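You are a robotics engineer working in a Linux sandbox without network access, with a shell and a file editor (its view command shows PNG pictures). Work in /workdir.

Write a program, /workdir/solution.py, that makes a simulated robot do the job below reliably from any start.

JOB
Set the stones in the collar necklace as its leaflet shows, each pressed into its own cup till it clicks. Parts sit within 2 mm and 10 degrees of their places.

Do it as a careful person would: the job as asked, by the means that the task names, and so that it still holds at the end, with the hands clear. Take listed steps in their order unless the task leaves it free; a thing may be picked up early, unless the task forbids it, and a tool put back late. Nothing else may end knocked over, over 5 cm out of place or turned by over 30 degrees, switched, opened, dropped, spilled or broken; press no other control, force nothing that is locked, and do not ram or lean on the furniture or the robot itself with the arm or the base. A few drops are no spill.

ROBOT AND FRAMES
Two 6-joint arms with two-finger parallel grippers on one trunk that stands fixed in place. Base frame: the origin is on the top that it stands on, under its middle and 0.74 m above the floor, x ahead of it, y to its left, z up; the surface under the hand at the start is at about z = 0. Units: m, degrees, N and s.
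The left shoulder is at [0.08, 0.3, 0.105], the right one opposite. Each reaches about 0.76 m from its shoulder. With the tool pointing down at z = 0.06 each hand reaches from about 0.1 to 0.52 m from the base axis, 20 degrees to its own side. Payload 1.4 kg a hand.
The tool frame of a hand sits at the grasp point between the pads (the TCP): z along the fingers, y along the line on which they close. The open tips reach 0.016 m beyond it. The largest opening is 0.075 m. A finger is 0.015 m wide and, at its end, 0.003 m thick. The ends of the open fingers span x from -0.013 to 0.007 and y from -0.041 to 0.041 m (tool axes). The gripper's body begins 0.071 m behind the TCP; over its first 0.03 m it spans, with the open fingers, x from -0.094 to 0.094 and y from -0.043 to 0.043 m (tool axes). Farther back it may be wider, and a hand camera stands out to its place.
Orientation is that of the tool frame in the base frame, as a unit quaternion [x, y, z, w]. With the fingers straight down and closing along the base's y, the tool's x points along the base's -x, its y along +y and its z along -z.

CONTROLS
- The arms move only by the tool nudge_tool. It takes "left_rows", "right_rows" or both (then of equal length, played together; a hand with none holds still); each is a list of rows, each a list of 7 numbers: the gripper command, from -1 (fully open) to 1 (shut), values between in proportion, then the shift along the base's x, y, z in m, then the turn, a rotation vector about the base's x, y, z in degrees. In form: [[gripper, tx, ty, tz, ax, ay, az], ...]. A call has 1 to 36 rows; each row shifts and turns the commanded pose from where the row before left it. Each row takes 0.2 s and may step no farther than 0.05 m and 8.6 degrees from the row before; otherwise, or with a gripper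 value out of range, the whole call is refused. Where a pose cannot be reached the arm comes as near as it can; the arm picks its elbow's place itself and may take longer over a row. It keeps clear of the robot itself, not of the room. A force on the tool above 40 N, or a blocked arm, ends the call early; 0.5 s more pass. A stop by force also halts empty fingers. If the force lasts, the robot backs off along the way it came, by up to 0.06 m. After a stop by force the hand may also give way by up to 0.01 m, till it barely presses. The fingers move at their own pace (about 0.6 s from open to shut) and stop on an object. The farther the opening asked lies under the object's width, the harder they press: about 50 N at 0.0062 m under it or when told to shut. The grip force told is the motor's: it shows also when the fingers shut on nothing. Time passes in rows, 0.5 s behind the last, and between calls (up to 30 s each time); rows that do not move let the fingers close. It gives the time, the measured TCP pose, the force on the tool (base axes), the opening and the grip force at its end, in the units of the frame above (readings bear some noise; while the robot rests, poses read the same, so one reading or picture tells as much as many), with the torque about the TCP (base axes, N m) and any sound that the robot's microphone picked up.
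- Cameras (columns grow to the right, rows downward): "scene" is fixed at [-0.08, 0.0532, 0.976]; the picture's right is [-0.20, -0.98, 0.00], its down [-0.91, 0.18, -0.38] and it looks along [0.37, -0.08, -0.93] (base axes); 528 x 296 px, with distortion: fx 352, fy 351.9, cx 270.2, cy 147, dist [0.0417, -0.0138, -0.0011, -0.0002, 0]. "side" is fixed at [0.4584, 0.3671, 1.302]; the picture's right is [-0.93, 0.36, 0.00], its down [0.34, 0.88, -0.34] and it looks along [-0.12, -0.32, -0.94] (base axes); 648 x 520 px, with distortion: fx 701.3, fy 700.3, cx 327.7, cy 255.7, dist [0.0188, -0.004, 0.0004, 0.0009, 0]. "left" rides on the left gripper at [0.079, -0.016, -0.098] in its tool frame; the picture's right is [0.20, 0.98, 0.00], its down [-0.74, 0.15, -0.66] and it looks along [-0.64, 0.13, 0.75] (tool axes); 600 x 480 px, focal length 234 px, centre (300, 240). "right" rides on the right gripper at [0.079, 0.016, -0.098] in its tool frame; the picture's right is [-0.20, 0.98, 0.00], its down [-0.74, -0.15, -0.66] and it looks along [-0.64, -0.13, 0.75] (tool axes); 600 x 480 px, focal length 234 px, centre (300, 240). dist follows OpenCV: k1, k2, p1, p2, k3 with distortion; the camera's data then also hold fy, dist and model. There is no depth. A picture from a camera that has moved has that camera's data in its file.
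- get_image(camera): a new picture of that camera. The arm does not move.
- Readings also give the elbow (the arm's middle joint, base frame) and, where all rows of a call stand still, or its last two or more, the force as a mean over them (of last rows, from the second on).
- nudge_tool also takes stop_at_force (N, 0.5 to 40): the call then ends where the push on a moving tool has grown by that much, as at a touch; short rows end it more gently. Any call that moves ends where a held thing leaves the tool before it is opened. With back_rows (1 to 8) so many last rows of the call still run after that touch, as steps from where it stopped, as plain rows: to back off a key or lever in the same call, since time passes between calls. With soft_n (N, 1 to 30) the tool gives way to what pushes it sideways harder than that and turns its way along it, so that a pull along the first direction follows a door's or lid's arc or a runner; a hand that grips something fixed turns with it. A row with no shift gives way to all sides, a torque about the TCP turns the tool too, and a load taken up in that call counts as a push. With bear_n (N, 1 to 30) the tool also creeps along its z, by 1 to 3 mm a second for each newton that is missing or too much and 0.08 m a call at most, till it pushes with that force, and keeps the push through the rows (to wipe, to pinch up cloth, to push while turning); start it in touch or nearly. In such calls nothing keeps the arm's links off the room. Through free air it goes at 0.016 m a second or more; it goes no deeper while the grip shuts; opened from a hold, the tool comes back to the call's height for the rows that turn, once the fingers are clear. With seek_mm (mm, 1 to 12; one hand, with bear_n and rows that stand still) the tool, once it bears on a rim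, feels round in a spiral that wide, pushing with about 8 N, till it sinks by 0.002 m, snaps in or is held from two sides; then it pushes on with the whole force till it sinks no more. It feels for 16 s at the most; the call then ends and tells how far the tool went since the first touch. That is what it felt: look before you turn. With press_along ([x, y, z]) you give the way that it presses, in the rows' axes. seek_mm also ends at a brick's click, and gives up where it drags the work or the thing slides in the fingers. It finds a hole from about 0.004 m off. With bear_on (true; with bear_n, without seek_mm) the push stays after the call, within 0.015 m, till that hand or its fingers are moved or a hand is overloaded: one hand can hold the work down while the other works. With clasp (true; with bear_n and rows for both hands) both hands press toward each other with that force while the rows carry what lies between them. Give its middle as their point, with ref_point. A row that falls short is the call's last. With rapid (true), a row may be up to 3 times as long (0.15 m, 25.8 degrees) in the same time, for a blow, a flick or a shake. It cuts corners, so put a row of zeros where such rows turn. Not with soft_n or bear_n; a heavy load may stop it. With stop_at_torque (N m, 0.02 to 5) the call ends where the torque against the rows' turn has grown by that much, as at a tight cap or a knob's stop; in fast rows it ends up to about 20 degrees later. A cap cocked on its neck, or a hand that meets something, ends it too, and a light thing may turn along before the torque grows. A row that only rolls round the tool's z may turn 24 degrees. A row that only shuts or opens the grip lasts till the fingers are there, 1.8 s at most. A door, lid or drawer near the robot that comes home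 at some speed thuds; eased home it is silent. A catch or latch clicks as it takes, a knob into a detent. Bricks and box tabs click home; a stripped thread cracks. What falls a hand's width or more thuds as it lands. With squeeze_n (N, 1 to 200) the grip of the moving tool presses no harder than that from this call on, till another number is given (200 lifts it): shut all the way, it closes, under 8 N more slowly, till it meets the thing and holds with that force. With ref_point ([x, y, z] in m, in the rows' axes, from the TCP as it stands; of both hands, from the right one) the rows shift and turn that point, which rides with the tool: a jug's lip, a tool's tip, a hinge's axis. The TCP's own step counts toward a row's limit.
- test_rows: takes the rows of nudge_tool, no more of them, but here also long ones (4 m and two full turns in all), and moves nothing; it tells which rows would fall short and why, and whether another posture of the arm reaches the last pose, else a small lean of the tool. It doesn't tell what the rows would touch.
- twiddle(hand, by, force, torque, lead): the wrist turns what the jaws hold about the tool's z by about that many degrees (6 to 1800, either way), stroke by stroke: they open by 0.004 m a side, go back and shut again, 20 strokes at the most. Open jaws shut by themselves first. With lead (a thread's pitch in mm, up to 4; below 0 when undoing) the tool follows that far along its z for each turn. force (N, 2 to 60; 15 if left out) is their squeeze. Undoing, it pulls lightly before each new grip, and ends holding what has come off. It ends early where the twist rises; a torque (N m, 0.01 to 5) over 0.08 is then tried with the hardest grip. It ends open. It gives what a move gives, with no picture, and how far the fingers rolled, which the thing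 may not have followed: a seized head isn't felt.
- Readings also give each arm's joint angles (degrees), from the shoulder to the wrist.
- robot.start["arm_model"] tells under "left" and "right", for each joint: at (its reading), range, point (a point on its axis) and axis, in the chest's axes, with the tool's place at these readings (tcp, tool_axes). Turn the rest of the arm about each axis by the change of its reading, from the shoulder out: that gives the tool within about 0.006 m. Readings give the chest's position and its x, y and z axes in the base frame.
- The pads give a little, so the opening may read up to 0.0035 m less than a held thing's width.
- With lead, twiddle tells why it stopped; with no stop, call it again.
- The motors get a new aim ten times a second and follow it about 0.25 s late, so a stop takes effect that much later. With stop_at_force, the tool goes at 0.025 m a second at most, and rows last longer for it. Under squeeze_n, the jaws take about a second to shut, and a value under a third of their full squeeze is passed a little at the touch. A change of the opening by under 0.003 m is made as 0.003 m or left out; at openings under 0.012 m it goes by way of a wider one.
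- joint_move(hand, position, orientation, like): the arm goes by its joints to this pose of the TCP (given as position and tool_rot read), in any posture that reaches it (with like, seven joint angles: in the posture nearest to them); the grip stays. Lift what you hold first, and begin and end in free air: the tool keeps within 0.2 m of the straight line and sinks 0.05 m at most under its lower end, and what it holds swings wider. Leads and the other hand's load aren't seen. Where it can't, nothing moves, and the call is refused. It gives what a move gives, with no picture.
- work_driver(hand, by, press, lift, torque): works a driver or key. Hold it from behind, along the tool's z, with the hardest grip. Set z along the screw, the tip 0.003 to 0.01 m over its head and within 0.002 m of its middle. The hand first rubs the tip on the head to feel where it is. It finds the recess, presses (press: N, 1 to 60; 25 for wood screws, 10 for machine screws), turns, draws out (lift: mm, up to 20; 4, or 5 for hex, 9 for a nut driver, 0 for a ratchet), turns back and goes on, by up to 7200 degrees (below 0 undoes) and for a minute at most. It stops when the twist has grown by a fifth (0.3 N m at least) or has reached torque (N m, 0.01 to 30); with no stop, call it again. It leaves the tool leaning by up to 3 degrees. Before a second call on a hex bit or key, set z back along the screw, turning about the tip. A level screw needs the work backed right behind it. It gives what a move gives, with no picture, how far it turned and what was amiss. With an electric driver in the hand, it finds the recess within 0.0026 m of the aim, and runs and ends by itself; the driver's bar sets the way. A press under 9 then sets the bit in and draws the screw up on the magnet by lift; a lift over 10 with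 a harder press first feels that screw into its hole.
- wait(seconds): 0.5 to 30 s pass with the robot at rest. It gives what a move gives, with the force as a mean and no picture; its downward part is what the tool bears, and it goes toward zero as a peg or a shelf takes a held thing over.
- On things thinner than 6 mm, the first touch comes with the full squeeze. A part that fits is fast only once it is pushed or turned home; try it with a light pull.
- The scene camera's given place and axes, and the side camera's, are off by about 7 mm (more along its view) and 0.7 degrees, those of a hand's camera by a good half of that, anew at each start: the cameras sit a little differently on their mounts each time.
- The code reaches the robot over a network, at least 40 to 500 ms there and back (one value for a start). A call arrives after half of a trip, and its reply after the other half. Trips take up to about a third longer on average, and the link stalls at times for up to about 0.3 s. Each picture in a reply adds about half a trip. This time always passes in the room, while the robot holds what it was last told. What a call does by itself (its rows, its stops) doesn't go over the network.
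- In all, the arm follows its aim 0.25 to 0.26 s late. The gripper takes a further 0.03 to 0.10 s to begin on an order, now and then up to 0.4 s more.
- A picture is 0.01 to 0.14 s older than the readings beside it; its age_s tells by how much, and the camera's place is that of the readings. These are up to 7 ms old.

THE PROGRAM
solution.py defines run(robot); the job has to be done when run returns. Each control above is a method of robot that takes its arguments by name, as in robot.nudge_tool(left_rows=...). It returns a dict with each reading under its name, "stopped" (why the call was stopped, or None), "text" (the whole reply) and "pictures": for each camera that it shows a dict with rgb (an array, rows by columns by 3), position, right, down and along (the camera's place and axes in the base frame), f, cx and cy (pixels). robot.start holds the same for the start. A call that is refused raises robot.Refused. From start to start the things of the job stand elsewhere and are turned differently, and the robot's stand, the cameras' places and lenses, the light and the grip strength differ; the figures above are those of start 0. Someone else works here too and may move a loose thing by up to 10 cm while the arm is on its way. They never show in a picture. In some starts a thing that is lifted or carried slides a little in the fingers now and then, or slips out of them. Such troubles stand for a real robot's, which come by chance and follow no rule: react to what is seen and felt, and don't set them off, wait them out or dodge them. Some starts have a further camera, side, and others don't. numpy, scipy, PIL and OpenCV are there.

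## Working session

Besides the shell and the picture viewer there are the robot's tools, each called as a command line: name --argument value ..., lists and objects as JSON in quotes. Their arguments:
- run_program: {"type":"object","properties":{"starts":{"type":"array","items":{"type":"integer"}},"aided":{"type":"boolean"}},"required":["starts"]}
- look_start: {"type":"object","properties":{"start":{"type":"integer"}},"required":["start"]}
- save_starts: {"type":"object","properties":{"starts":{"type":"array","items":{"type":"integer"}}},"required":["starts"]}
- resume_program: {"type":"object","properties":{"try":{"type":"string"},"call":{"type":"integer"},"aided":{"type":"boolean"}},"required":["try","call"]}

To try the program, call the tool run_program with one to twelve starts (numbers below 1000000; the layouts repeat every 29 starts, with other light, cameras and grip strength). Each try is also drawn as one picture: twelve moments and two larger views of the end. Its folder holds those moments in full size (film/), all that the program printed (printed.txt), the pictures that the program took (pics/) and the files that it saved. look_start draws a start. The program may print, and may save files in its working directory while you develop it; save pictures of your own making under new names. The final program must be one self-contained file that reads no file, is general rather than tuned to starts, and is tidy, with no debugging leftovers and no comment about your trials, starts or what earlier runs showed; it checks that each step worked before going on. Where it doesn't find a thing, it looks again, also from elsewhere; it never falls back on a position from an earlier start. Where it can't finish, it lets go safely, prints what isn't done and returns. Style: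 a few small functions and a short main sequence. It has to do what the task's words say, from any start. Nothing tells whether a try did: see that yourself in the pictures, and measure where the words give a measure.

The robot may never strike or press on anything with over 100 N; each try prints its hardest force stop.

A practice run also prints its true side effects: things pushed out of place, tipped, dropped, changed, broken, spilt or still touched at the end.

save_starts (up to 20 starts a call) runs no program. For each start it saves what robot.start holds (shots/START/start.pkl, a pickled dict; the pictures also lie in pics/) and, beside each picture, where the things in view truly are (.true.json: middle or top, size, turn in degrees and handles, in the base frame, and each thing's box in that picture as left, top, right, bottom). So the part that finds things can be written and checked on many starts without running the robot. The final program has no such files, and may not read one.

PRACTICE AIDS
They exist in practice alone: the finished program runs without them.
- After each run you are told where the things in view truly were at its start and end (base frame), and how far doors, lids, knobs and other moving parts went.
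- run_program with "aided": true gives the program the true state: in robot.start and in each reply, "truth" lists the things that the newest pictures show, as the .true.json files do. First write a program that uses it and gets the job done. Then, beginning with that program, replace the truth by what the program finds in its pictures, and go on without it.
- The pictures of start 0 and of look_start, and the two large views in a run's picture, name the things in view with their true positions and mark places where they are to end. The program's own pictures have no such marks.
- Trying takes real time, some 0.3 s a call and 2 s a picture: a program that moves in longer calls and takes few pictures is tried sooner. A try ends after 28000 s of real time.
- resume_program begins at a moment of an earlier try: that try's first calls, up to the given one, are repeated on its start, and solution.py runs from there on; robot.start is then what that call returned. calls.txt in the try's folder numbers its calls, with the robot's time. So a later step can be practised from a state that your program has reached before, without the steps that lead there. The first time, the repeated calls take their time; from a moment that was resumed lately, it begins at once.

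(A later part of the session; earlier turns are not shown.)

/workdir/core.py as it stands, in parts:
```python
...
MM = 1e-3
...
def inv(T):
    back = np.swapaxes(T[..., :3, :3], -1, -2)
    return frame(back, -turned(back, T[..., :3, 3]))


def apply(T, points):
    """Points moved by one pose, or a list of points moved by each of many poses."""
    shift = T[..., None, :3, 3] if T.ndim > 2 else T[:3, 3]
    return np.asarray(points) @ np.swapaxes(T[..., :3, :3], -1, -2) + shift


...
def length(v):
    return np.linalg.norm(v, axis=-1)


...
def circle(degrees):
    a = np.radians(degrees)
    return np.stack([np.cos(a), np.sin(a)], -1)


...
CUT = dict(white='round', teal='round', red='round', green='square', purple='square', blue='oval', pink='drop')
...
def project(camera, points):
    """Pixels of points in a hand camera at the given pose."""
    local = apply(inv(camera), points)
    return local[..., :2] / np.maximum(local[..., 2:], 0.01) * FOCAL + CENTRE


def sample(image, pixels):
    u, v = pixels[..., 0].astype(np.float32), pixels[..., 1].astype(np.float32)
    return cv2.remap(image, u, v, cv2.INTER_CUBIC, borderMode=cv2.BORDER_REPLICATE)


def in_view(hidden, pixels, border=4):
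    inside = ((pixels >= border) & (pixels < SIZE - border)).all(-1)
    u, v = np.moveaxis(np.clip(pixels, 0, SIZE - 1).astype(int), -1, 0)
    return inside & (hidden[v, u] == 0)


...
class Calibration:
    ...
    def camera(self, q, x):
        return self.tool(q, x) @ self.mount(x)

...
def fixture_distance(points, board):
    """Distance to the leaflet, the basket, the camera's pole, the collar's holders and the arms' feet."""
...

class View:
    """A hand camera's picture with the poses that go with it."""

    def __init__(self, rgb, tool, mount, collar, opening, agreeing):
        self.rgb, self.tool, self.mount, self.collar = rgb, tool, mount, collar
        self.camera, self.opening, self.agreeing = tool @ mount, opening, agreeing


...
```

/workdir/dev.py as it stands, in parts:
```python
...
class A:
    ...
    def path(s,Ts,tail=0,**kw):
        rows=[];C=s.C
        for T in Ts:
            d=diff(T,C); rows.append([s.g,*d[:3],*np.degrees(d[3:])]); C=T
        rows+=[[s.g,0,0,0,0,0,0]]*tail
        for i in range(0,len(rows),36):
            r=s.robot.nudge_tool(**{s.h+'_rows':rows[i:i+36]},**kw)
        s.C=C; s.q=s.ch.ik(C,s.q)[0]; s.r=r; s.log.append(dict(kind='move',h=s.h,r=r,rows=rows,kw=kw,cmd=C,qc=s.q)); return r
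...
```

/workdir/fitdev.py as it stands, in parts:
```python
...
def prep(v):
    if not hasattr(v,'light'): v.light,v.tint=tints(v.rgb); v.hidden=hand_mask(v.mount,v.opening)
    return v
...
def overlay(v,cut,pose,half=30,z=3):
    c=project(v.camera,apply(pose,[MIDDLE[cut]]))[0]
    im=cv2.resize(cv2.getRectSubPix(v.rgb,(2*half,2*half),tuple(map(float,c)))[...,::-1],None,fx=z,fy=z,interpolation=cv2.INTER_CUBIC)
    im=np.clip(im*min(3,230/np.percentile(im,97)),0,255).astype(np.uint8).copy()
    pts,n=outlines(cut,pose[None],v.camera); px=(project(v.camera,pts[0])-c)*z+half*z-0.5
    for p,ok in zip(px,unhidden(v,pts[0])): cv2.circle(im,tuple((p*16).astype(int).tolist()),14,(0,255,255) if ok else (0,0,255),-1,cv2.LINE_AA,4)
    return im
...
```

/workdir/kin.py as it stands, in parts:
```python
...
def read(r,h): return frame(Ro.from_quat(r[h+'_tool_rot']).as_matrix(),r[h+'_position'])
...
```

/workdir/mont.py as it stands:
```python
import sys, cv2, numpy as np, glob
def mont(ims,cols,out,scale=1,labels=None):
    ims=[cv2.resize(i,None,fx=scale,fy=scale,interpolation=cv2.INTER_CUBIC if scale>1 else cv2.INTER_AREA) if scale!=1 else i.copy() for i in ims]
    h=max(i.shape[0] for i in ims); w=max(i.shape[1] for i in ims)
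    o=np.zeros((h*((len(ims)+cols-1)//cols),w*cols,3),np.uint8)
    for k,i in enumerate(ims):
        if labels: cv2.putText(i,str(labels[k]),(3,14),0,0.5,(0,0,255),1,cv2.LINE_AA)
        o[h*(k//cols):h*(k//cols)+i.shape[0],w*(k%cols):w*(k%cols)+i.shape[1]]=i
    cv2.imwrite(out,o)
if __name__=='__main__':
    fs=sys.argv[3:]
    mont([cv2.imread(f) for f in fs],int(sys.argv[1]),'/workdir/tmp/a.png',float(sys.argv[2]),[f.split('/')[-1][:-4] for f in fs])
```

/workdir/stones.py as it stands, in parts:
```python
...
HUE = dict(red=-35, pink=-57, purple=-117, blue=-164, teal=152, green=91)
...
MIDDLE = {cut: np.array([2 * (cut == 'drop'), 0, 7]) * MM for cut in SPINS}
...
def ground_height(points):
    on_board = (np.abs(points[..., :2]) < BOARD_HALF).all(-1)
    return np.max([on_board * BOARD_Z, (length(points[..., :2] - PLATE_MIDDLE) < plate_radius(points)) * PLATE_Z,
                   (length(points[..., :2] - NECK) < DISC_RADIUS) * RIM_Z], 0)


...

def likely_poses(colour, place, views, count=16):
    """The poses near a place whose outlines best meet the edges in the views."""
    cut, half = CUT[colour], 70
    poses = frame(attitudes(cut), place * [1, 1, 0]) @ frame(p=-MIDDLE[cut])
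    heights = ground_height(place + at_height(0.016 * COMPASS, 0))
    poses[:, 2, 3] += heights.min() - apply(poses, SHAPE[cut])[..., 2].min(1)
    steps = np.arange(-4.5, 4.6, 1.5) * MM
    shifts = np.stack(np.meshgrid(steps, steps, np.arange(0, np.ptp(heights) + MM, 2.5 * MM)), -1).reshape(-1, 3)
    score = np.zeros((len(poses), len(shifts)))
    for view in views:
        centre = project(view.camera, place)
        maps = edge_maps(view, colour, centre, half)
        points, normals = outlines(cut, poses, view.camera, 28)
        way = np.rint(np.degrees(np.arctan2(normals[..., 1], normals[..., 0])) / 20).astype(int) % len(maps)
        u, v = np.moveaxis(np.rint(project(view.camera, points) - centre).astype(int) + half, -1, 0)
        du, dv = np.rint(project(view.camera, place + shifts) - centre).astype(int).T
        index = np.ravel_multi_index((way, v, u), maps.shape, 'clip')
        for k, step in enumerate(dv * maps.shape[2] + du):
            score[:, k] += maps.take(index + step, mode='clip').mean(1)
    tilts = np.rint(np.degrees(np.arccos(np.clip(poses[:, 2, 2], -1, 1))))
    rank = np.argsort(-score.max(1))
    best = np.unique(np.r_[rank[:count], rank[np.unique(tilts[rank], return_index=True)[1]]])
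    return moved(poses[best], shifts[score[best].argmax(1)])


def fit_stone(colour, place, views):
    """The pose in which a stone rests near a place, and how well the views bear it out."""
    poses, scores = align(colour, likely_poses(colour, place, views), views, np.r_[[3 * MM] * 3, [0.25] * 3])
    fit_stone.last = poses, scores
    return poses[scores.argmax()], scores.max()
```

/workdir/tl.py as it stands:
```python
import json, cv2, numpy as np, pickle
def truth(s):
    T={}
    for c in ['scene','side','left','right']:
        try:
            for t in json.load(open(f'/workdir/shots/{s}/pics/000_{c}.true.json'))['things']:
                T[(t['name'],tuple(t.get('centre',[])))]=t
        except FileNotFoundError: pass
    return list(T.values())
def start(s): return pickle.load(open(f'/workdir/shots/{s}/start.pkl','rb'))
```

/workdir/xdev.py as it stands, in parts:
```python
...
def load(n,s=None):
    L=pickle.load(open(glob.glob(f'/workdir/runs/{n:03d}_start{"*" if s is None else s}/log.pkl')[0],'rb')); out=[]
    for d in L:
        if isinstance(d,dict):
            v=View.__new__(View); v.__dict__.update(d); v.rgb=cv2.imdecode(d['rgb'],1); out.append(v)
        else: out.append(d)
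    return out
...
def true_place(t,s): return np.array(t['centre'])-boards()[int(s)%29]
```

View /workdir/tmp/a.png

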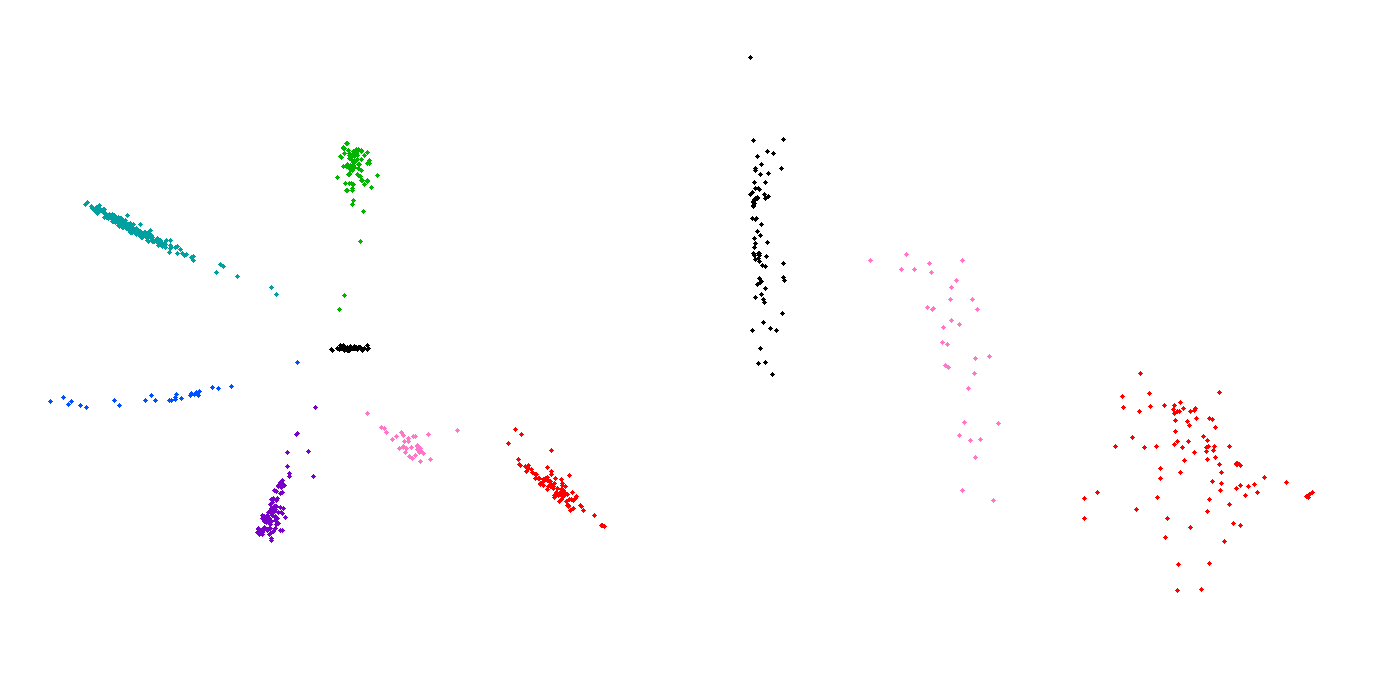

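```bash
cd /workdir && python3 -c "
from xdev import *
from tl import *
for s in range(29):
    for t in truth(s):
        if 'stone' not in t['name'] and 'shirt' not in t['name']: print(s,t['name'],(true_place(t,s)*1000).round(),t['size'],t['yaw'],end=' | ')
    print()
" | cut -c1-330
```

```text
0 white basket [   5. -545.   43.] [0.3, 0.24, 0.085] 0.0 | 0 short brown ring cone [315. 315.  28.] [0.034, 0.034, 0.055] -90.0 | 
1 short brown ring cone [315. 315.  28.] [0.034, 0.034, 0.055] -90.0 | 1 short white ring cone [ 315. -375.   28.] [0.034, 0.034, 0.055] -90.0 | 1 short beige ring cone [315. 425.  28.] [0.034, 0.034, 0.055] -90.0 | 
2 white basket [   5. -545.   43.] [0.3, 0.24, 0.085] 0.0 | 2 short brown ring cone [315. 315.  28.] [0.034, 0.034, 0.055] -90.0 | 
3 short white ring cone [ 315. -375.   28.] [0.034, 0.034, 0.055] -90.0 | 3 white basket [   5. -545.   43.] [0.3, 0.24, 0.085] 0.0 | 
4 short brown ring cone [315. 315.  28.] [0.034, 0.034, 0.055] -90.0 | 4 short beige ring cone [315. 425.  28.] [0.034, 0.034, 0.055] -90.0 | 4 black project board [ 0.  0. 10.] [0.52, 0.28, 0.019] -90.0 | 
5 white basket [   5. -545.   43.] [0.3, 0.24, 0.085] 0.0 | 5 short brown ring cone [315. 315.  28.] [0.034, 0.034, 0.055] -90.0 | 
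6 white basket [   5. -545.   43.] [0.3, 0.24, 0.085] 0.0 | 6 short white ring cone [ 315. -375.   28.] [0.034, 0.034, 0.055] -90.0 | 
7 short white ring cone [ 315. -375.   28.] [0.034, 0.034, 0.055] -90.0 | 7 short brown ring cone [315. 315.  28.] [0.034, 0.034, 0.055] -90.0 | 
8 white basket [   5. -545.   43.] [0.3, 0.24, 0.085] 0.0 | 8 short brown ring cone [315. 315.  28.] [0.034, 0.034, 0.055] -90.0 | 
9 black project board [ 0.  0. 10.] [0.52, 0.28, 0.019] -90.0 | 9 collar necklace [ 5.  0. 13.] [0.192, 0.241, 0.008] -90.0 | 9 short brown ring cone [315. 315.  28.] [0.034, 0.034, 0.055] -90.0 | 
10 white basket [   5. -545.   43.] [0.3, 0.24, 0.085] 0.0 | 10 black project board [ 0. -0. 10.] [0.52, 0.28, 0.019] -90.0 | 
11 white basket [   5. -545.   43.] [0.3, 0.24, 0.085] 0.0 | 11 short brown ring cone [315. 315.  28.] [0.034, 0.034, 0.055] -90.0 | 
12 white basket [   5. -545.   43.] [0.3, 0.24, 0.085] 0.0 | 12 black project board [ 0. -0. 10.] [0.52, 0.28, 0.019] -90.0 | 
13 white basket [   5. -545.   43.] [0.3, 0.24, 0.085] 0.0 | 13 short brown ring cone [315. 315.  28.] [0.034, 0.034, 0.055] -90.0 | 
14 white basket [   5. -545.   43.] [0.3, 0.24, 0.085] 0.0 | 14 short brown ring cone [315. 315.  28.] [0.034, 0.034, 0.055] -90.0 | 
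15 white basket [   5. -545.   43.] [0.3, 0.24, 0.085] 0.0 | 15 black project board [ 0. -0. 10.] [0.52, 0.28, 0.019] -90.0 | 
16 white basket [   5. -545.   43.] [0.3, 0.24, 0.085] 0.0 | 16 short white ring cone [ 315. -375.   28.] [0.034, 0.034, 0.055] -90.0 | 
17 black project board [ 0.  0. 10.] [0.52, 0.28, 0.019] -90.0 | 17 collar necklace [ 5.  0. 13.] [0.192, 0.241, 0.008] -90.0 | 17 short brown ring cone [315. 315.  28.] [0.034, 0.034, 0.055] -90.0 | 
18 white basket [   5. -545.   43.] [0.3, 0.24, 0.085] 0.0 | 18 short white ring cone [ 315. -375.   28.] [0.034, 0.034, 0.055] -90.0 | 
19 white basket [   5. -545.   43.] [0.3, 0.24, 0.085] 0.0 | 19 short brown ring cone [315. 315.  28.] [0.034, 0.034, 0.055] -90.0 | 
20 white basket [   5. -545.   43.] [0.3, 0.24, 0.085] 0.0 | 20 short white ring cone [ 315. -375.   28.] [0.034, 0.034, 0.055] -90.0 | 
21 short brown ring cone [315. 315.  28.] [0.034, 0.034, 0.055] -90.0 | 21 short white ring cone [ 315. -375.   28.] [0.034, 0.034, 0.055] -90.0 | 21 short beige ring cone [315. 425.  28.] [0.034, 0.034, 0.055] -90.0 | 
22 white basket [   5. -545.   43.] [0.3, 0.24, 0.085] 0.0 | 22 black project board [ 0. -0. 10.] [0.52, 0.28, 0.019] -90.0 | 
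23 black project board [ 0.  0. 10.] [0.52, 0.28, 0.019] -90.0 | 23 collar necklace [ 5.  0. 13.] [0.192, 0.241, 0.008] -90.0 | 23 short brown ring cone [315. 315.  28.] [0.034, 0.034, 0.055] -90.0 | 
24 white basket [   5. -545.   43.] [0.3, 0.24, 0.085] 0.0 | 24 short brown ring cone [315. 315.  28.] [0.034, 0.034, 0.055] -90.0 | 
25 white basket [   5. -545.   43.] [0.3, 0.24, 0.085] 0.0 | 25 short brown ring cone [315. 315.  28.] [0.034, 0.034, 0.055] -90.0 | 
26 short brown ring cone [315. 315.  28.] [0.034, 0.034, 0.055] -90.0 | 26 white basket [   5. -545.   43.] [0.3, 0.24, 0.085] 0.0 | 
27 white basket [   5. -545.   43.] [0.3, 0.24, 0.085] 0.0 | 27 short brown ring cone [315. 315.  28.] [0.034, 0.034, 0.055] -90.0 | 
28 collar leaflet [270. -74. 133.] [0.42, 0.193, 0.265] -89.0 | 28 black project board [ 0.  0. 10.] [0.52, 0.28, 0.019] -90.0 | 28 collar necklace [ 5.  0. 13.] [0.192, 0.241, 0.008] -90.0 | 
```

```bash
cd /workdir && python3 - <<'E'
s=open('core.py').read()
s=s.replace('''class View:
    """A hand camera's picture with the poses that go with it."""

    def __init__(self, rgb, tool, mount, collar, opening, agreeing):
        self.rgb, self.tool, self.mount, self.collar = rgb, tool, mount, collar
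        self.camera, self.opening, self.agreeing = tool @ mount, opening, agreeing
''','''class View:
    """A hand camera's picture with the poses that go with it."""

    def __init__(self, rgb, tool, mount, collar, opening, agreeing):
        self.rgb, self.tool, self.mount, self.collar = rgb, tool, mount, collar
        self.camera, self.opening, self.agreeing = tool @ mount, opening, agreeing
''')
open('core.py','w').write(s)
E
cat > survey.py <<'E'
from stones import *

CELL = 2 * MM
AREA = np.stack(np.meshgrid(np.arange(-0.36, 0.2, CELL), np.arange(-0.5, 0.5, CELL), [0], indexing='ij'), -1)[:, :, 0]
AREA[..., 2] = ground_height(AREA) + 7.5 * MM


def likeness(light, tint, colour):
    """How much pixels look like a stone of this colour, from 0 to 1."""
    if colour not in HUE:
        return np.clip((0.16 - length(tint)) / 0.06, 0, 1) * np.clip((light - 0.4) / 0.15, 0, 1)
    along, across = tint @ circle(HUE[colour]), np.abs(tint @ circle(HUE[colour] + 90))
    least, most = dict(red=(0.45, 9), pink=(0.14, 0.52)).get(colour, (0.18, 9))
    return np.clip(np.minimum(np.minimum(along - least, most - along), 0.33 * along - across) / 0.05, 0, 1)


def roundness(light):
    """How much of a stone-sized ring of edges surrounds each cell."""
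    dx, dy = np.gradient(np.log(light + 0.1))
    edges = (dx + 1j * dy) ** 2 / (dx ** 2 + dy ** 2 + 0.025 ** 2)
    offsets = (np.arange(-8, 9)[:, None] + 1j * np.arange(-8, 9)) * CELL
    ring = np.exp(-((np.abs(offsets) - 9.5 * MM) / (2.5 * MM)) ** 2)
    ring = ring / ring.sum() * np.exp(2j * np.angle(offsets))
    return cv2.filter2D(edges.real, -1, ring.real) + cv2.filter2D(edges.imag, -1, ring.imag)


def evidence(views):
    """For each colour, a map of how much the views suggest such a stone at each cell; and how well each was seen."""
    sums, weights = {colour: 0 for colour in CUT}, 1e-9
    for view in views:
        local, pixels = apply(inv(view.camera), AREA), project(view.camera, AREA)
        seen = in_view(view.hidden, pixels) & (local[..., 2] > 0.03)
        weight = cv2.erode(np.uint8(seen), np.ones((9, 9))) * (0.25 / length(local)) ** 4
        light, tint = sample(view.light, pixels) / np.percentile(view.light[::4, ::4], 90), sample(view.tint, pixels)
        for colour in CUT:
            alike = cv2.GaussianBlur(likeness(light, tint, colour), (0, 0), 2)
            sums[colour] += weight * (alike if colour in HUE else alike * roundness(np.maximum(light, 0)))
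        weights += weight
    return {colour: sums[colour] / (weights + 0.05) for colour in CUT}, weights
E
cat > tmp/sv2.py <<'E'
import sys; sys.path.insert(0,'/workdir')
from fitdev import *
from survey import *
from tl import truth
from scipy.ndimage import maximum_filter
ims=[]
for run,s in ((14,2),(14,14),(14,17),(14,23),(14,26),(14,28),(13,4),(13,11),(13,16),(13,28)):
    L=[prep(v) for v in load(run,s) if v.tag in('survey','cal')]
    t0=time.time(); E,W=evidence(L); dt=time.time()-t0
    T=[t for t in truth(s) if 'stone' in t['name']]
    free=fixture_distance(AREA,L[0].board)>0.004
    out=f'{run} {s} {dt:.1f}s '
    for c,m in E.items():
        m=m*free; pk=np.argwhere((m==maximum_filter(m,11))&(m>0.03)); pk=sorted(pk,key=lambda k:-m[tuple(k)])
        P=np.array([true_place(t,s) for t in T if t['name'].startswith(c)])
        out+=c[:2]+':'
        for k in pk[:len(P)+(3 if c=='white' else 1)]:
            d=length(P[:,:2]-AREA[tuple(k)][:2]).min()*1000
            out+=f'{m[tuple(k)]:.2f}'+(f'({d:.0f}) ' if d<12 else 'X ')
    print(out)
    ims.append(np.dstack([np.clip(E['white']*free*600,0,255)]*2+[np.clip(np.maximum(E['white']*free*600,(W<0.3)*120),0,255)]).astype(np.uint8)[::-1,::-1])
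mont(ims,3,'tmp/a.png')
E
python3 tmp/sv2.py
```

```text
14 2 1.1s wh:0.53(1) 0.51(1) 0.18X 0.17X 0.16X te:0.94(1) 0.94(1) 0.85(3) re:0.81(1) 0.77(1) 0.07X gr:0.96(1) 0.88(0) pu:0.97(1) 0.90(3) bl:0.95(5) pi:0.77(4) 
14 14 1.2s wh:0.62(1) 0.60(1) 0.19X 0.18X 0.17X te:0.94(1) 0.94(1) 0.93(1) re:0.78(3) 0.76(1) gr:0.92(1) 0.83(2) pu:0.89(5) 0.87(1) 0.04X bl:0.94(7) pi:0.94(4) 
14 17 1.2s wh:0.47(1) 0.17X 0.17(6) 0.17X 0.16X te:0.93(1) 0.93(1) 0.92(0) re:0.80(0) 0.77(2) gr:0.94(2) 0.92(0) pu:0.97(1) 0.78(3) bl:0.89(6) 0.03X pi:0.91(0) 0.03X 
14 23 1.2s wh:0.57(1) 0.22(6) 0.20X 0.19X 0.19X te:0.94(0) 0.91(1) 0.89(1) re:0.79(1) 0.64(1) gr:0.95(3) 0.92(2) 0.07X pu:0.98(0) 0.88(2) 0.03X bl:0.92(6) pi:0.86(1) 0.08X 
14 26 1.2s wh:0.57(3) 0.35(2) 0.22X 0.19X 0.18X te:0.93(0) 0.91(1) 0.86(2) re:0.78(1) 0.77(2) 0.09X gr:0.85(2) 0.75(4) pu:0.96(1) 0.92(2) 0.04X bl:0.95(6) pi:0.85(4) 0.04X 
14 28 1.0s wh:0.54(1) 0.34(5) 0.18X 0.18X 0.17X te:0.92(1) 0.92(0) 0.91(1) re:0.78(1) 0.65(1) gr:0.93(1) 0.71(4) pu:0.97(1) 0.95(1) bl:0.97(1) pi:0.59(9) 0.08X 
13 4 1.0s wh:0.51(0) 0.21X 0.20X 0.19X 0.18X te:0.94(1) 0.93(0) 0.91(1) re:0.86(4) 0.85(2) 0.28X gr:0.96(1) 0.73(1) 0.36X pu:0.97(1) 0.64X 0.63(6) bl:0.79(10) pi:0.87(6) 
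13 11 0.9s wh:0.49(5) 0.44(1) 0.24X 0.22X 0.20X te:0.95(0) 0.93(1) 0.93(1) 0.08X re:0.84(2) 0.76(2) gr:0.95(1) 0.92(1) 0.12X pu:0.98(1) 0.87(3) 0.15X bl:0.97(3) pi:0.92(10) 0.04X 
13 16 0.9s wh:0.49(1) 0.39(2) 0.20X 0.18X 0.18X te:0.94(0) 0.93(0) 0.91(1) re:0.87(5) 0.80(1) gr:0.97(1) 0.80(2) pu:0.97(1) 0.85(3) bl:0.87(7) 0.05X pi:0.84(3) 0.06X 
13 28 0.9s wh:0.60(1) 0.45(9) 0.28X 0.23X 0.22X te:0.93(1) 0.93(1) 0.92(0) re:0.79(1) 0.66(1) gr:0.97(0) 0.95(1) pu:0.96(1) 0.96(1) 0.07X bl:0.90(1) 0.13X pi:0.75(8) 0.74X 
```

View /workdir/tmp/a.png

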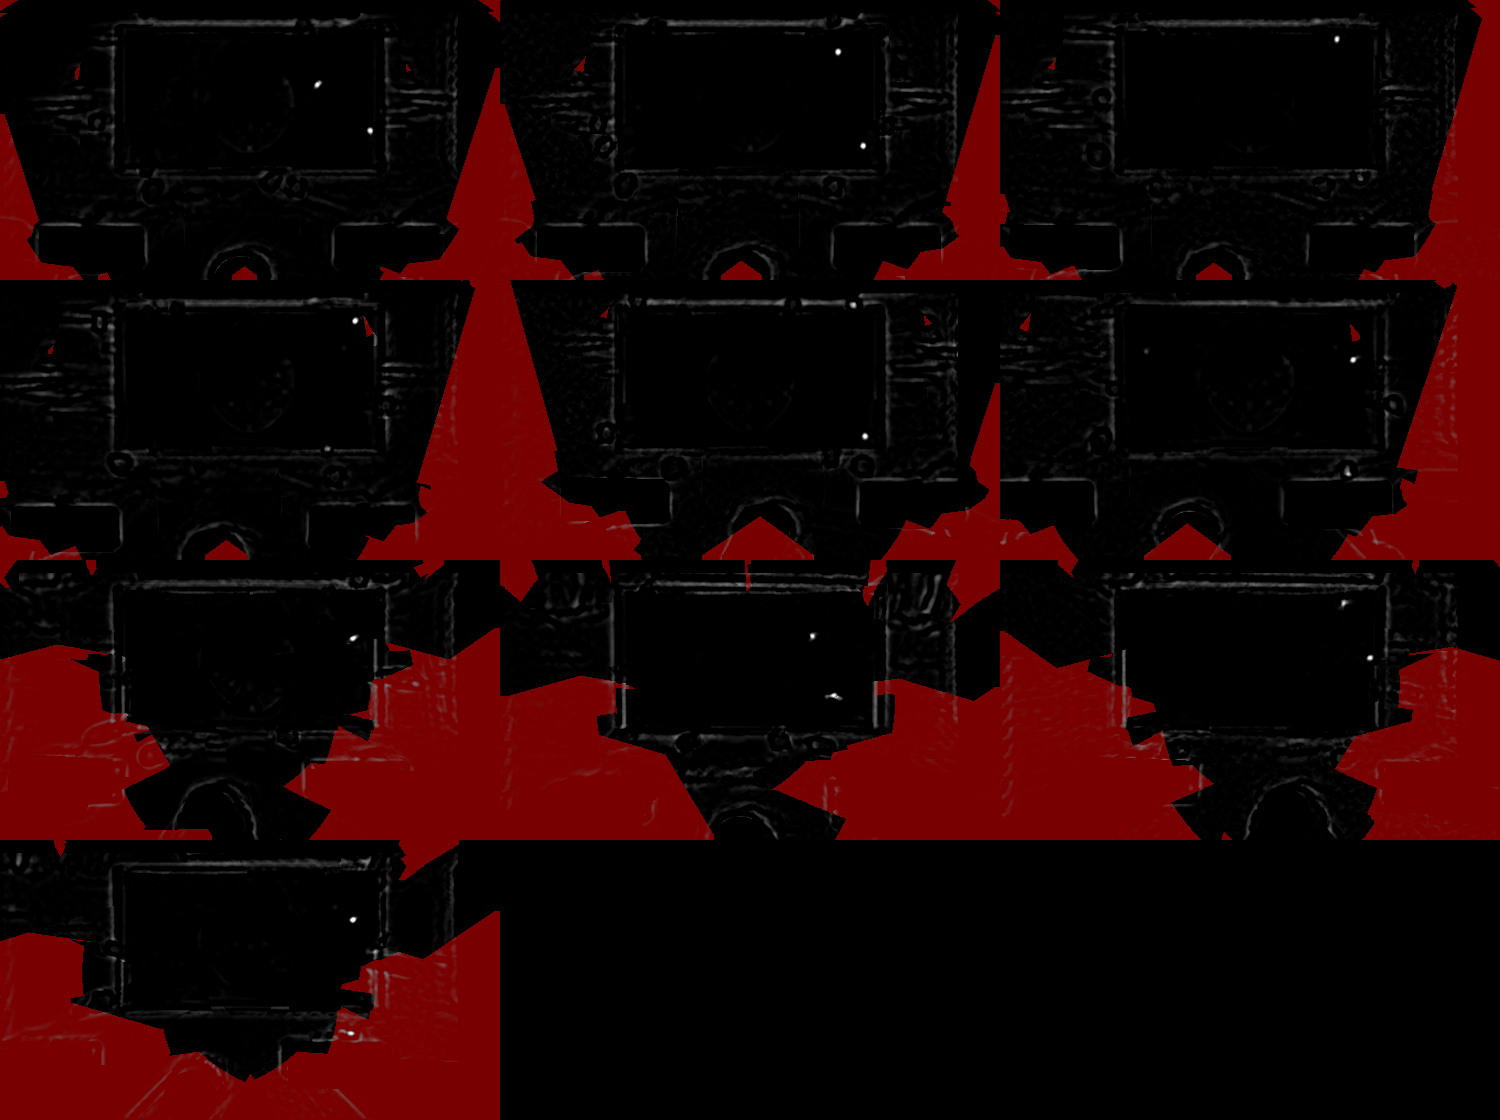

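```bash
cd /workdir && cat > tmp/sv3.py <<'E'
import sys; sys.path.insert(0,'/workdir')
from fitdev import *
import survey
from survey import *
from tl import truth
from scipy.ndimage import maximum_filter
def mk(k,r,w,c):
    def roundness(light):
        dx, dy = np.gradient(np.log(light + 0.1))
        edges = (dx + 1j * dy) ** 2 / (dx ** 2 + dy ** 2 + c ** 2)
        offsets = (np.arange(-8, 9)[:, None] + 1j * np.arange(-8, 9)) * CELL
        ring = np.exp(-((np.abs(offsets) - r * MM) / (w * MM)) ** 2); ring/=ring.sum()
        ring2 = ring * np.exp(2j * np.angle(offsets))
        return cv2.filter2D(edges.real, -1, ring2.real) + cv2.filter2D(edges.imag, -1, ring2.imag)-k*np.hypot(cv2.filter2D(edges.real, -1, ring),cv2.filter2D(edges.imag, -1, ring))
    return roundness
D=[(s,[prep(v) for v in load(run,s) if v.tag in('survey','cal')]) for run,s in ((14,17),(14,23),(14,26),(14,28),(13,4))]
for par in ((0.5,9.5,2.5,.025),(0.8,9.5,2.5,.025),(0.8,9.5,4,.025),(0.8,8,3,.025),(0.8,9.5,3,.015),(0.8,9.5,3,.05),(0.8,11,4,.025)):
  survey.roundness=mk(*par); print(par)
  for s,L in D:
    E,W=evidence(L)
    T=[t for t in truth(s) if 'stone' in t['name']]
    free=fixture_distance(AREA,L[0].board)>0.004
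    for t in T:
        if 'white' not in t['name']: free&=length(AREA[...,:2]-true_place(t,s)[:2])>0.02
    c='white'; m=E[c]*free; pk=np.argwhere((m==maximum_filter(m,11))&(m>0.02)); pk=sorted(pk,key=lambda k:-m[tuple(k)])
    P=np.array([true_place(t,s) for t in T if t['name'].startswith(c)]); out=f'  {s} '
    for k in pk[:4]:
        d=length(P[:,:2]-AREA[tuple(k)][:2]).min()*1000
        out+=f'{m[tuple(k)]:.2f}'+(f'({d:.0f}) ' if d<12 else 'X ')
    print(out,end='|')
  print()
from tl import truth
print([ (s,(true_place(t,s)*1000).round().tolist()) for s in range(29) for t in truth(s) if t['name'].startswith('white round') and t['centre'][2]<0.012])
E
python3 tmp/sv3.py
```

```text
(0.5, 9.5, 2.5, 0.025)
  17 0.40(1) 0.12X 0.08X 0.08X |  23 0.52(1) 0.14X 0.13X 0.12X |  26 0.51(3) 0.28(2) 0.14X 0.13X |  28 0.47(1) 0.26(5) 0.12X 0.12X |  4 0.41(0) 0.19X 0.17X 0.16X |
(0.8, 9.5, 2.5, 0.025)
  17 0.36(2) 0.11X 0.07X 0.06X |  23 0.49(1) 0.12X 0.09X 0.08X |  26 0.47(3) 0.23(2) 0.12X 0.11X |  28 0.43(1) 0.22(3) 0.09X 0.08X |  4 0.35(2) 0.18X 0.16X 0.15X |
(0.8, 9.5, 4, 0.025)
  17 0.34(2) 0.09X 0.07X 0.04X |  23 0.44(1) 0.10X 0.09X 0.07X |  26 0.40(3) 0.21(2) 0.09X 0.09X |  28 0.37(1) 0.18(3) 0.07X 0.06X |  4 0.33(2) 0.14X 0.14X 0.12X |
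(0.8, 8, 3, 0.025)
  17 0.43(1) 0.11X 0.07X 0.07X |  23 0.55(1) 0.13(6) 0.11X 0.07X |  26 0.53(3) 0.28(2) 0.11X 0.10X |  28 0.48(1) 0.25(5) 0.09X 0.07X |  4 0.42(2) 0.16X 0.14X 0.13X |
(0.8, 9.5, 3, 0.015)
  17 0.37(2) 0.10X 0.10X 0.06X |  23 0.51(1) 0.11X 0.10X 0.10X |  26 0.45(3) 0.25(2) 0.13X 0.10X |  28 0.42(1) 0.21(3) 0.11X 0.09X |  4 0.37(2) 0.24X 0.15X 0.14X |
(0.8, 9.5, 3, 0.05)
  17 0.34(2) 0.09X 0.04X 0.03X |  23 0.42(1) 0.10X 0.08X 0.06(6) |  26 0.44(3) 0.17(2) 0.10X 0.07X |  28 0.39(1) 0.18(3) 0.08X 0.07X |  4 0.31(0) 0.14X 0.14X 0.10X |
(0.8, 11, 4, 0.025)
  17 0.27(1) 0.07X 0.06X 0.04X |  23 0.37(1) 0.10X 0.07X 0.07X |  26 0.32(1) 0.16(1) 0.10X 0.09X |  28 0.29(1) 0.14(1) 0.08X 0.07X |  4 0.28(0) 0.16X 0.15X 0.12X |
[(0, [-183.0, -83.0, 8.0]), (1, [-155.0, -223.0, 8.0]), (4, [-46.0, -313.0, 8.0]), (5, [-165.0, -55.0, 8.0]), (6, [-169.0, -204.0, 8.0]), (9, [-15.0, -307.0, 8.0]), (10, [-168.0, -97.0, 8.0]), (12, [-3.0, -307.0, 8.0]), (15, [-152.0, -88.0, 8.0]), (17, [-154.0, -222.0, 8.0]), (19, [-153.0, -222.0, 8.0]), (20, [-27.0, -286.0, 8.0]), (21, [161.0, -172.0, 8.0]), (24, [-179.0, -63.0, 8.0]), (25, [-22.0, -315.0, 8.0]), (26, [148.0, -207.0, 8.0]), (28, [-185.0, -196.0, 8.0])]
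```

```bash
cd /workdir && python3 - <<'E'
s=open('stones.py').read()
s=s.replace("def likely_poses(colour, place, views, count=16):","def likely_poses(colour, place, views, reach, count=16):")
s=s.replace("steps = np.arange(-4.5, 4.6, 1.5) * MM","steps = np.arange(-reach, reach + MM, 1.5 * MM)")
s=s.replace("def fit_stone(colour, place, views):","def fit_stone(colour, place, views, reach=6 * MM):")
s=s.replace("likely_poses(colour, place, views), views","likely_poses(colour, place, views, reach), views")
open('stones.py','w').write(s)
s=open('survey.py').read()
a=s.index('    ring = np.exp('); b=s.index('def evidence')
s=s[:a]+'''    ring = np.exp(-((np.abs(offsets) - 8 * MM) / (3 * MM)) ** 2)
    radial = ring * np.exp(2j * np.angle(offsets))
    around = cv2.filter2D(edges.real, -1, radial.real) + cv2.filter2D(edges.imag, -1, radial.imag)
    straight = np.hypot(cv2.filter2D(edges.real, -1, ring), cv2.filter2D(edges.imag, -1, ring))
    return (around - 0.7 * straight) / ring.sum()


'''+s[b:]
open('survey.py','w').write(s)
E
cat > tmp/sv4.py <<'E'
import sys; sys.path.insert(0,'/workdir')
from fitdev import *
from survey import *
from tl import truth
from scipy.ndimage import maximum_filter
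D=[(s,[prep(v) for v in load(run,s) if v.tag in('survey','cal')]) for run,s in ((14,17),(14,23),(14,26),(14,28),(13,4))]
ims=[];lab=[]
for s,L in D:
    E,W=evidence(L)
    T=[t for t in truth(s) if 'stone' in t['name']]
    free=fixture_distance(AREA,L[0].board)>0.004
    for t in T:
        if 'white' not in t['name']: free&=length(AREA[...,:2]-true_place(t,s)[:2])>0.02
    c='white'; m=E[c]*free; pk=np.argwhere((m==maximum_filter(m,11))&(m>0.02)); pk=sorted(pk,key=lambda k:-m[tuple(k)])
    P=np.array([true_place(t,s) for t in T if t['name'].startswith(c)]); print(s,end=' ')
    for k in pk[:6]:
        p=AREA[tuple(k)]; t0=time.time()
        V=[v for v in L if in_view(v.hidden,project(v.camera,p[None]),20)[0] and apply(inv(v.camera),p)[2]>0.03]
        V=sorted(V,key=lambda v:length(v.camera[:3,3]-p))[:5]
        pose,sc=fit_stone(c,p,V,12*MM); q=apply(pose,MIDDLE['round'])
        print(f'{m[tuple(k)]:.2f}({length(P[:,:2]-p[:2]).min()*1000:.0f})->{sc:.2f}({length(P[:,:2]-q[:2]).min()*1000:.0f})',end='  ')
        ims+=[overlay(v,'round',pose,22,3) for v in V[:2]]; lab+=[f'{s} {sc:.2f}']*2
    print(f'{time.time()-t0:.1f}')
mont(ims,12,'tmp/a.png',1,lab)
E
python3 tmp/sv4.py
```

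```text
17 0.44(1)->0.69(0)  0.12(136)->0.38(136)  0.08(4)->0.47(0)  0.08(584)->0.11(588)  0.07(588)->0.09(576)  0.06(108)->0.29(116)  0.4
23 0.55(1)->0.63(0)  0.14(6)->0.46(0)  0.12(107)->0.24(106)  0.08(131)->0.28(128)  0.08(489)->0.27(501)  0.07(579)->0.06(570)  0.5
26 0.54(3)->0.58(1)  0.29(2)->0.34(1)  Traceback (most recent call last):
  File "/workdir/tmp/sv4.py", line 20, in <module>
    pose,sc=fit_stone(c,p,V,12*MM); q=apply(pose,MIDDLE['round'])
            ~~~~~~~~~^^^^^^^^^^^^^
  File "/workdir/stones.py", line 184, in fit_stone
    poses, scores = align(colour, likely_poses(colour, place, views, reach), views, np.r_[[3 * MM] * 3, [0.25] * 3])
                    ~~~~~^^^^^^^^^^^^^^^^^^^^^^^^^^^^^^^^^^^^^^^^^^^^^^^^^^^^^^^^^^^^^^^^^^^^^^^^^^^^^^^^^^^^^^^^^^^
  File "/workdir/stones.py", line 115, in align
    offset, strength, seen, J = (np.concatenate(part, 1) for part in zip(*found))
    ^^^^^^^^^^^^^^^^^^^^^^^^^
ValueError: not enough values to unpack (expected 4, got 0)
```

View /workdir/tmp/a.png

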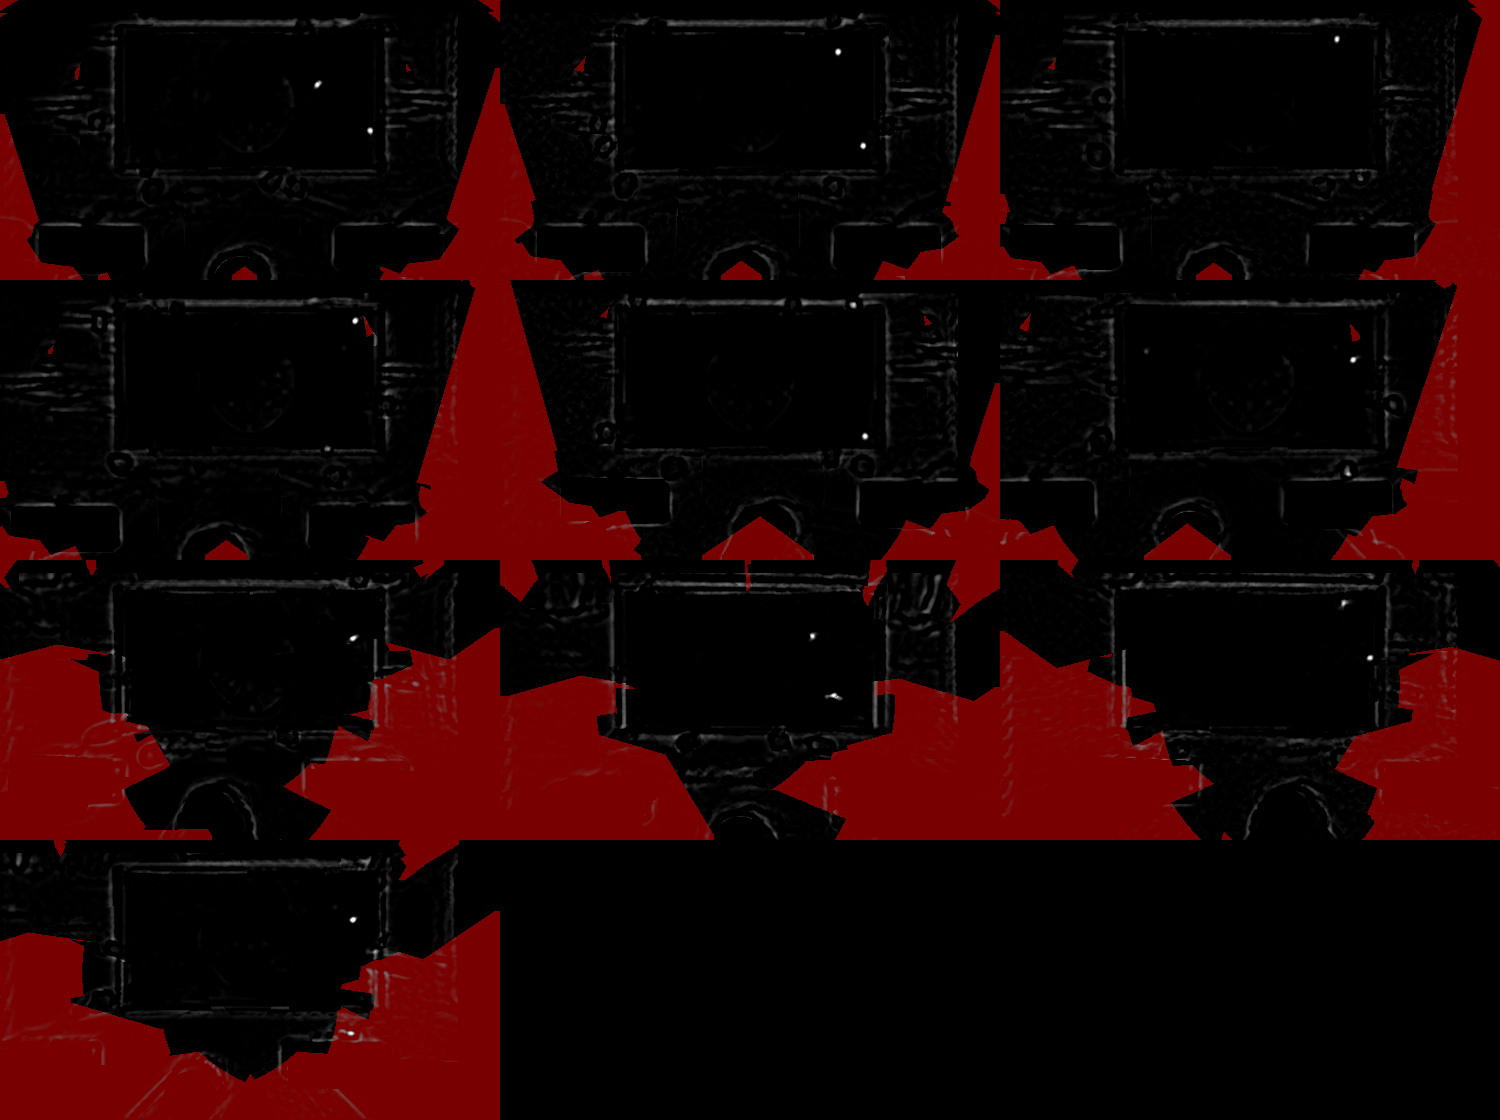

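```bash
cd /workdir && sed -i 's/^        pose,sc=fit_stone/        if len(V)<2: continue\n        pose,sc=fit_stone/' tmp/sv4.py && python3 tmp/sv4.py
```

```text
17 0.44(1)->0.69(0)  0.12(136)->0.38(136)  0.08(4)->0.47(0)  0.08(584)->0.11(588)  0.07(588)->0.09(576)  0.06(108)->0.29(116)  0.4
23 0.55(1)->0.63(0)  0.14(6)->0.46(0)  0.12(107)->0.24(106)  0.08(131)->0.28(128)  0.08(489)->0.27(501)  0.07(579)->0.06(570)  0.4
26 0.54(3)->0.58(1)  0.29(2)->0.34(1)  0.10(231)->0.20(244)  0.08(26)->0.20(33)  0.08(485)->0.20(473)  0.6
28 0.49(1)->0.76(0)  0.27(5)->0.54(0)  0.07(67)->0.20(60)  0.07(129)->0.26(127)  0.2
4 0.44(2)->0.73(0)  0.16(481)->0.18(469)  0.14(17)->0.51(1)  0.13(481)->0.44(471)  0.10(221)->0.29(222)  0.2
```

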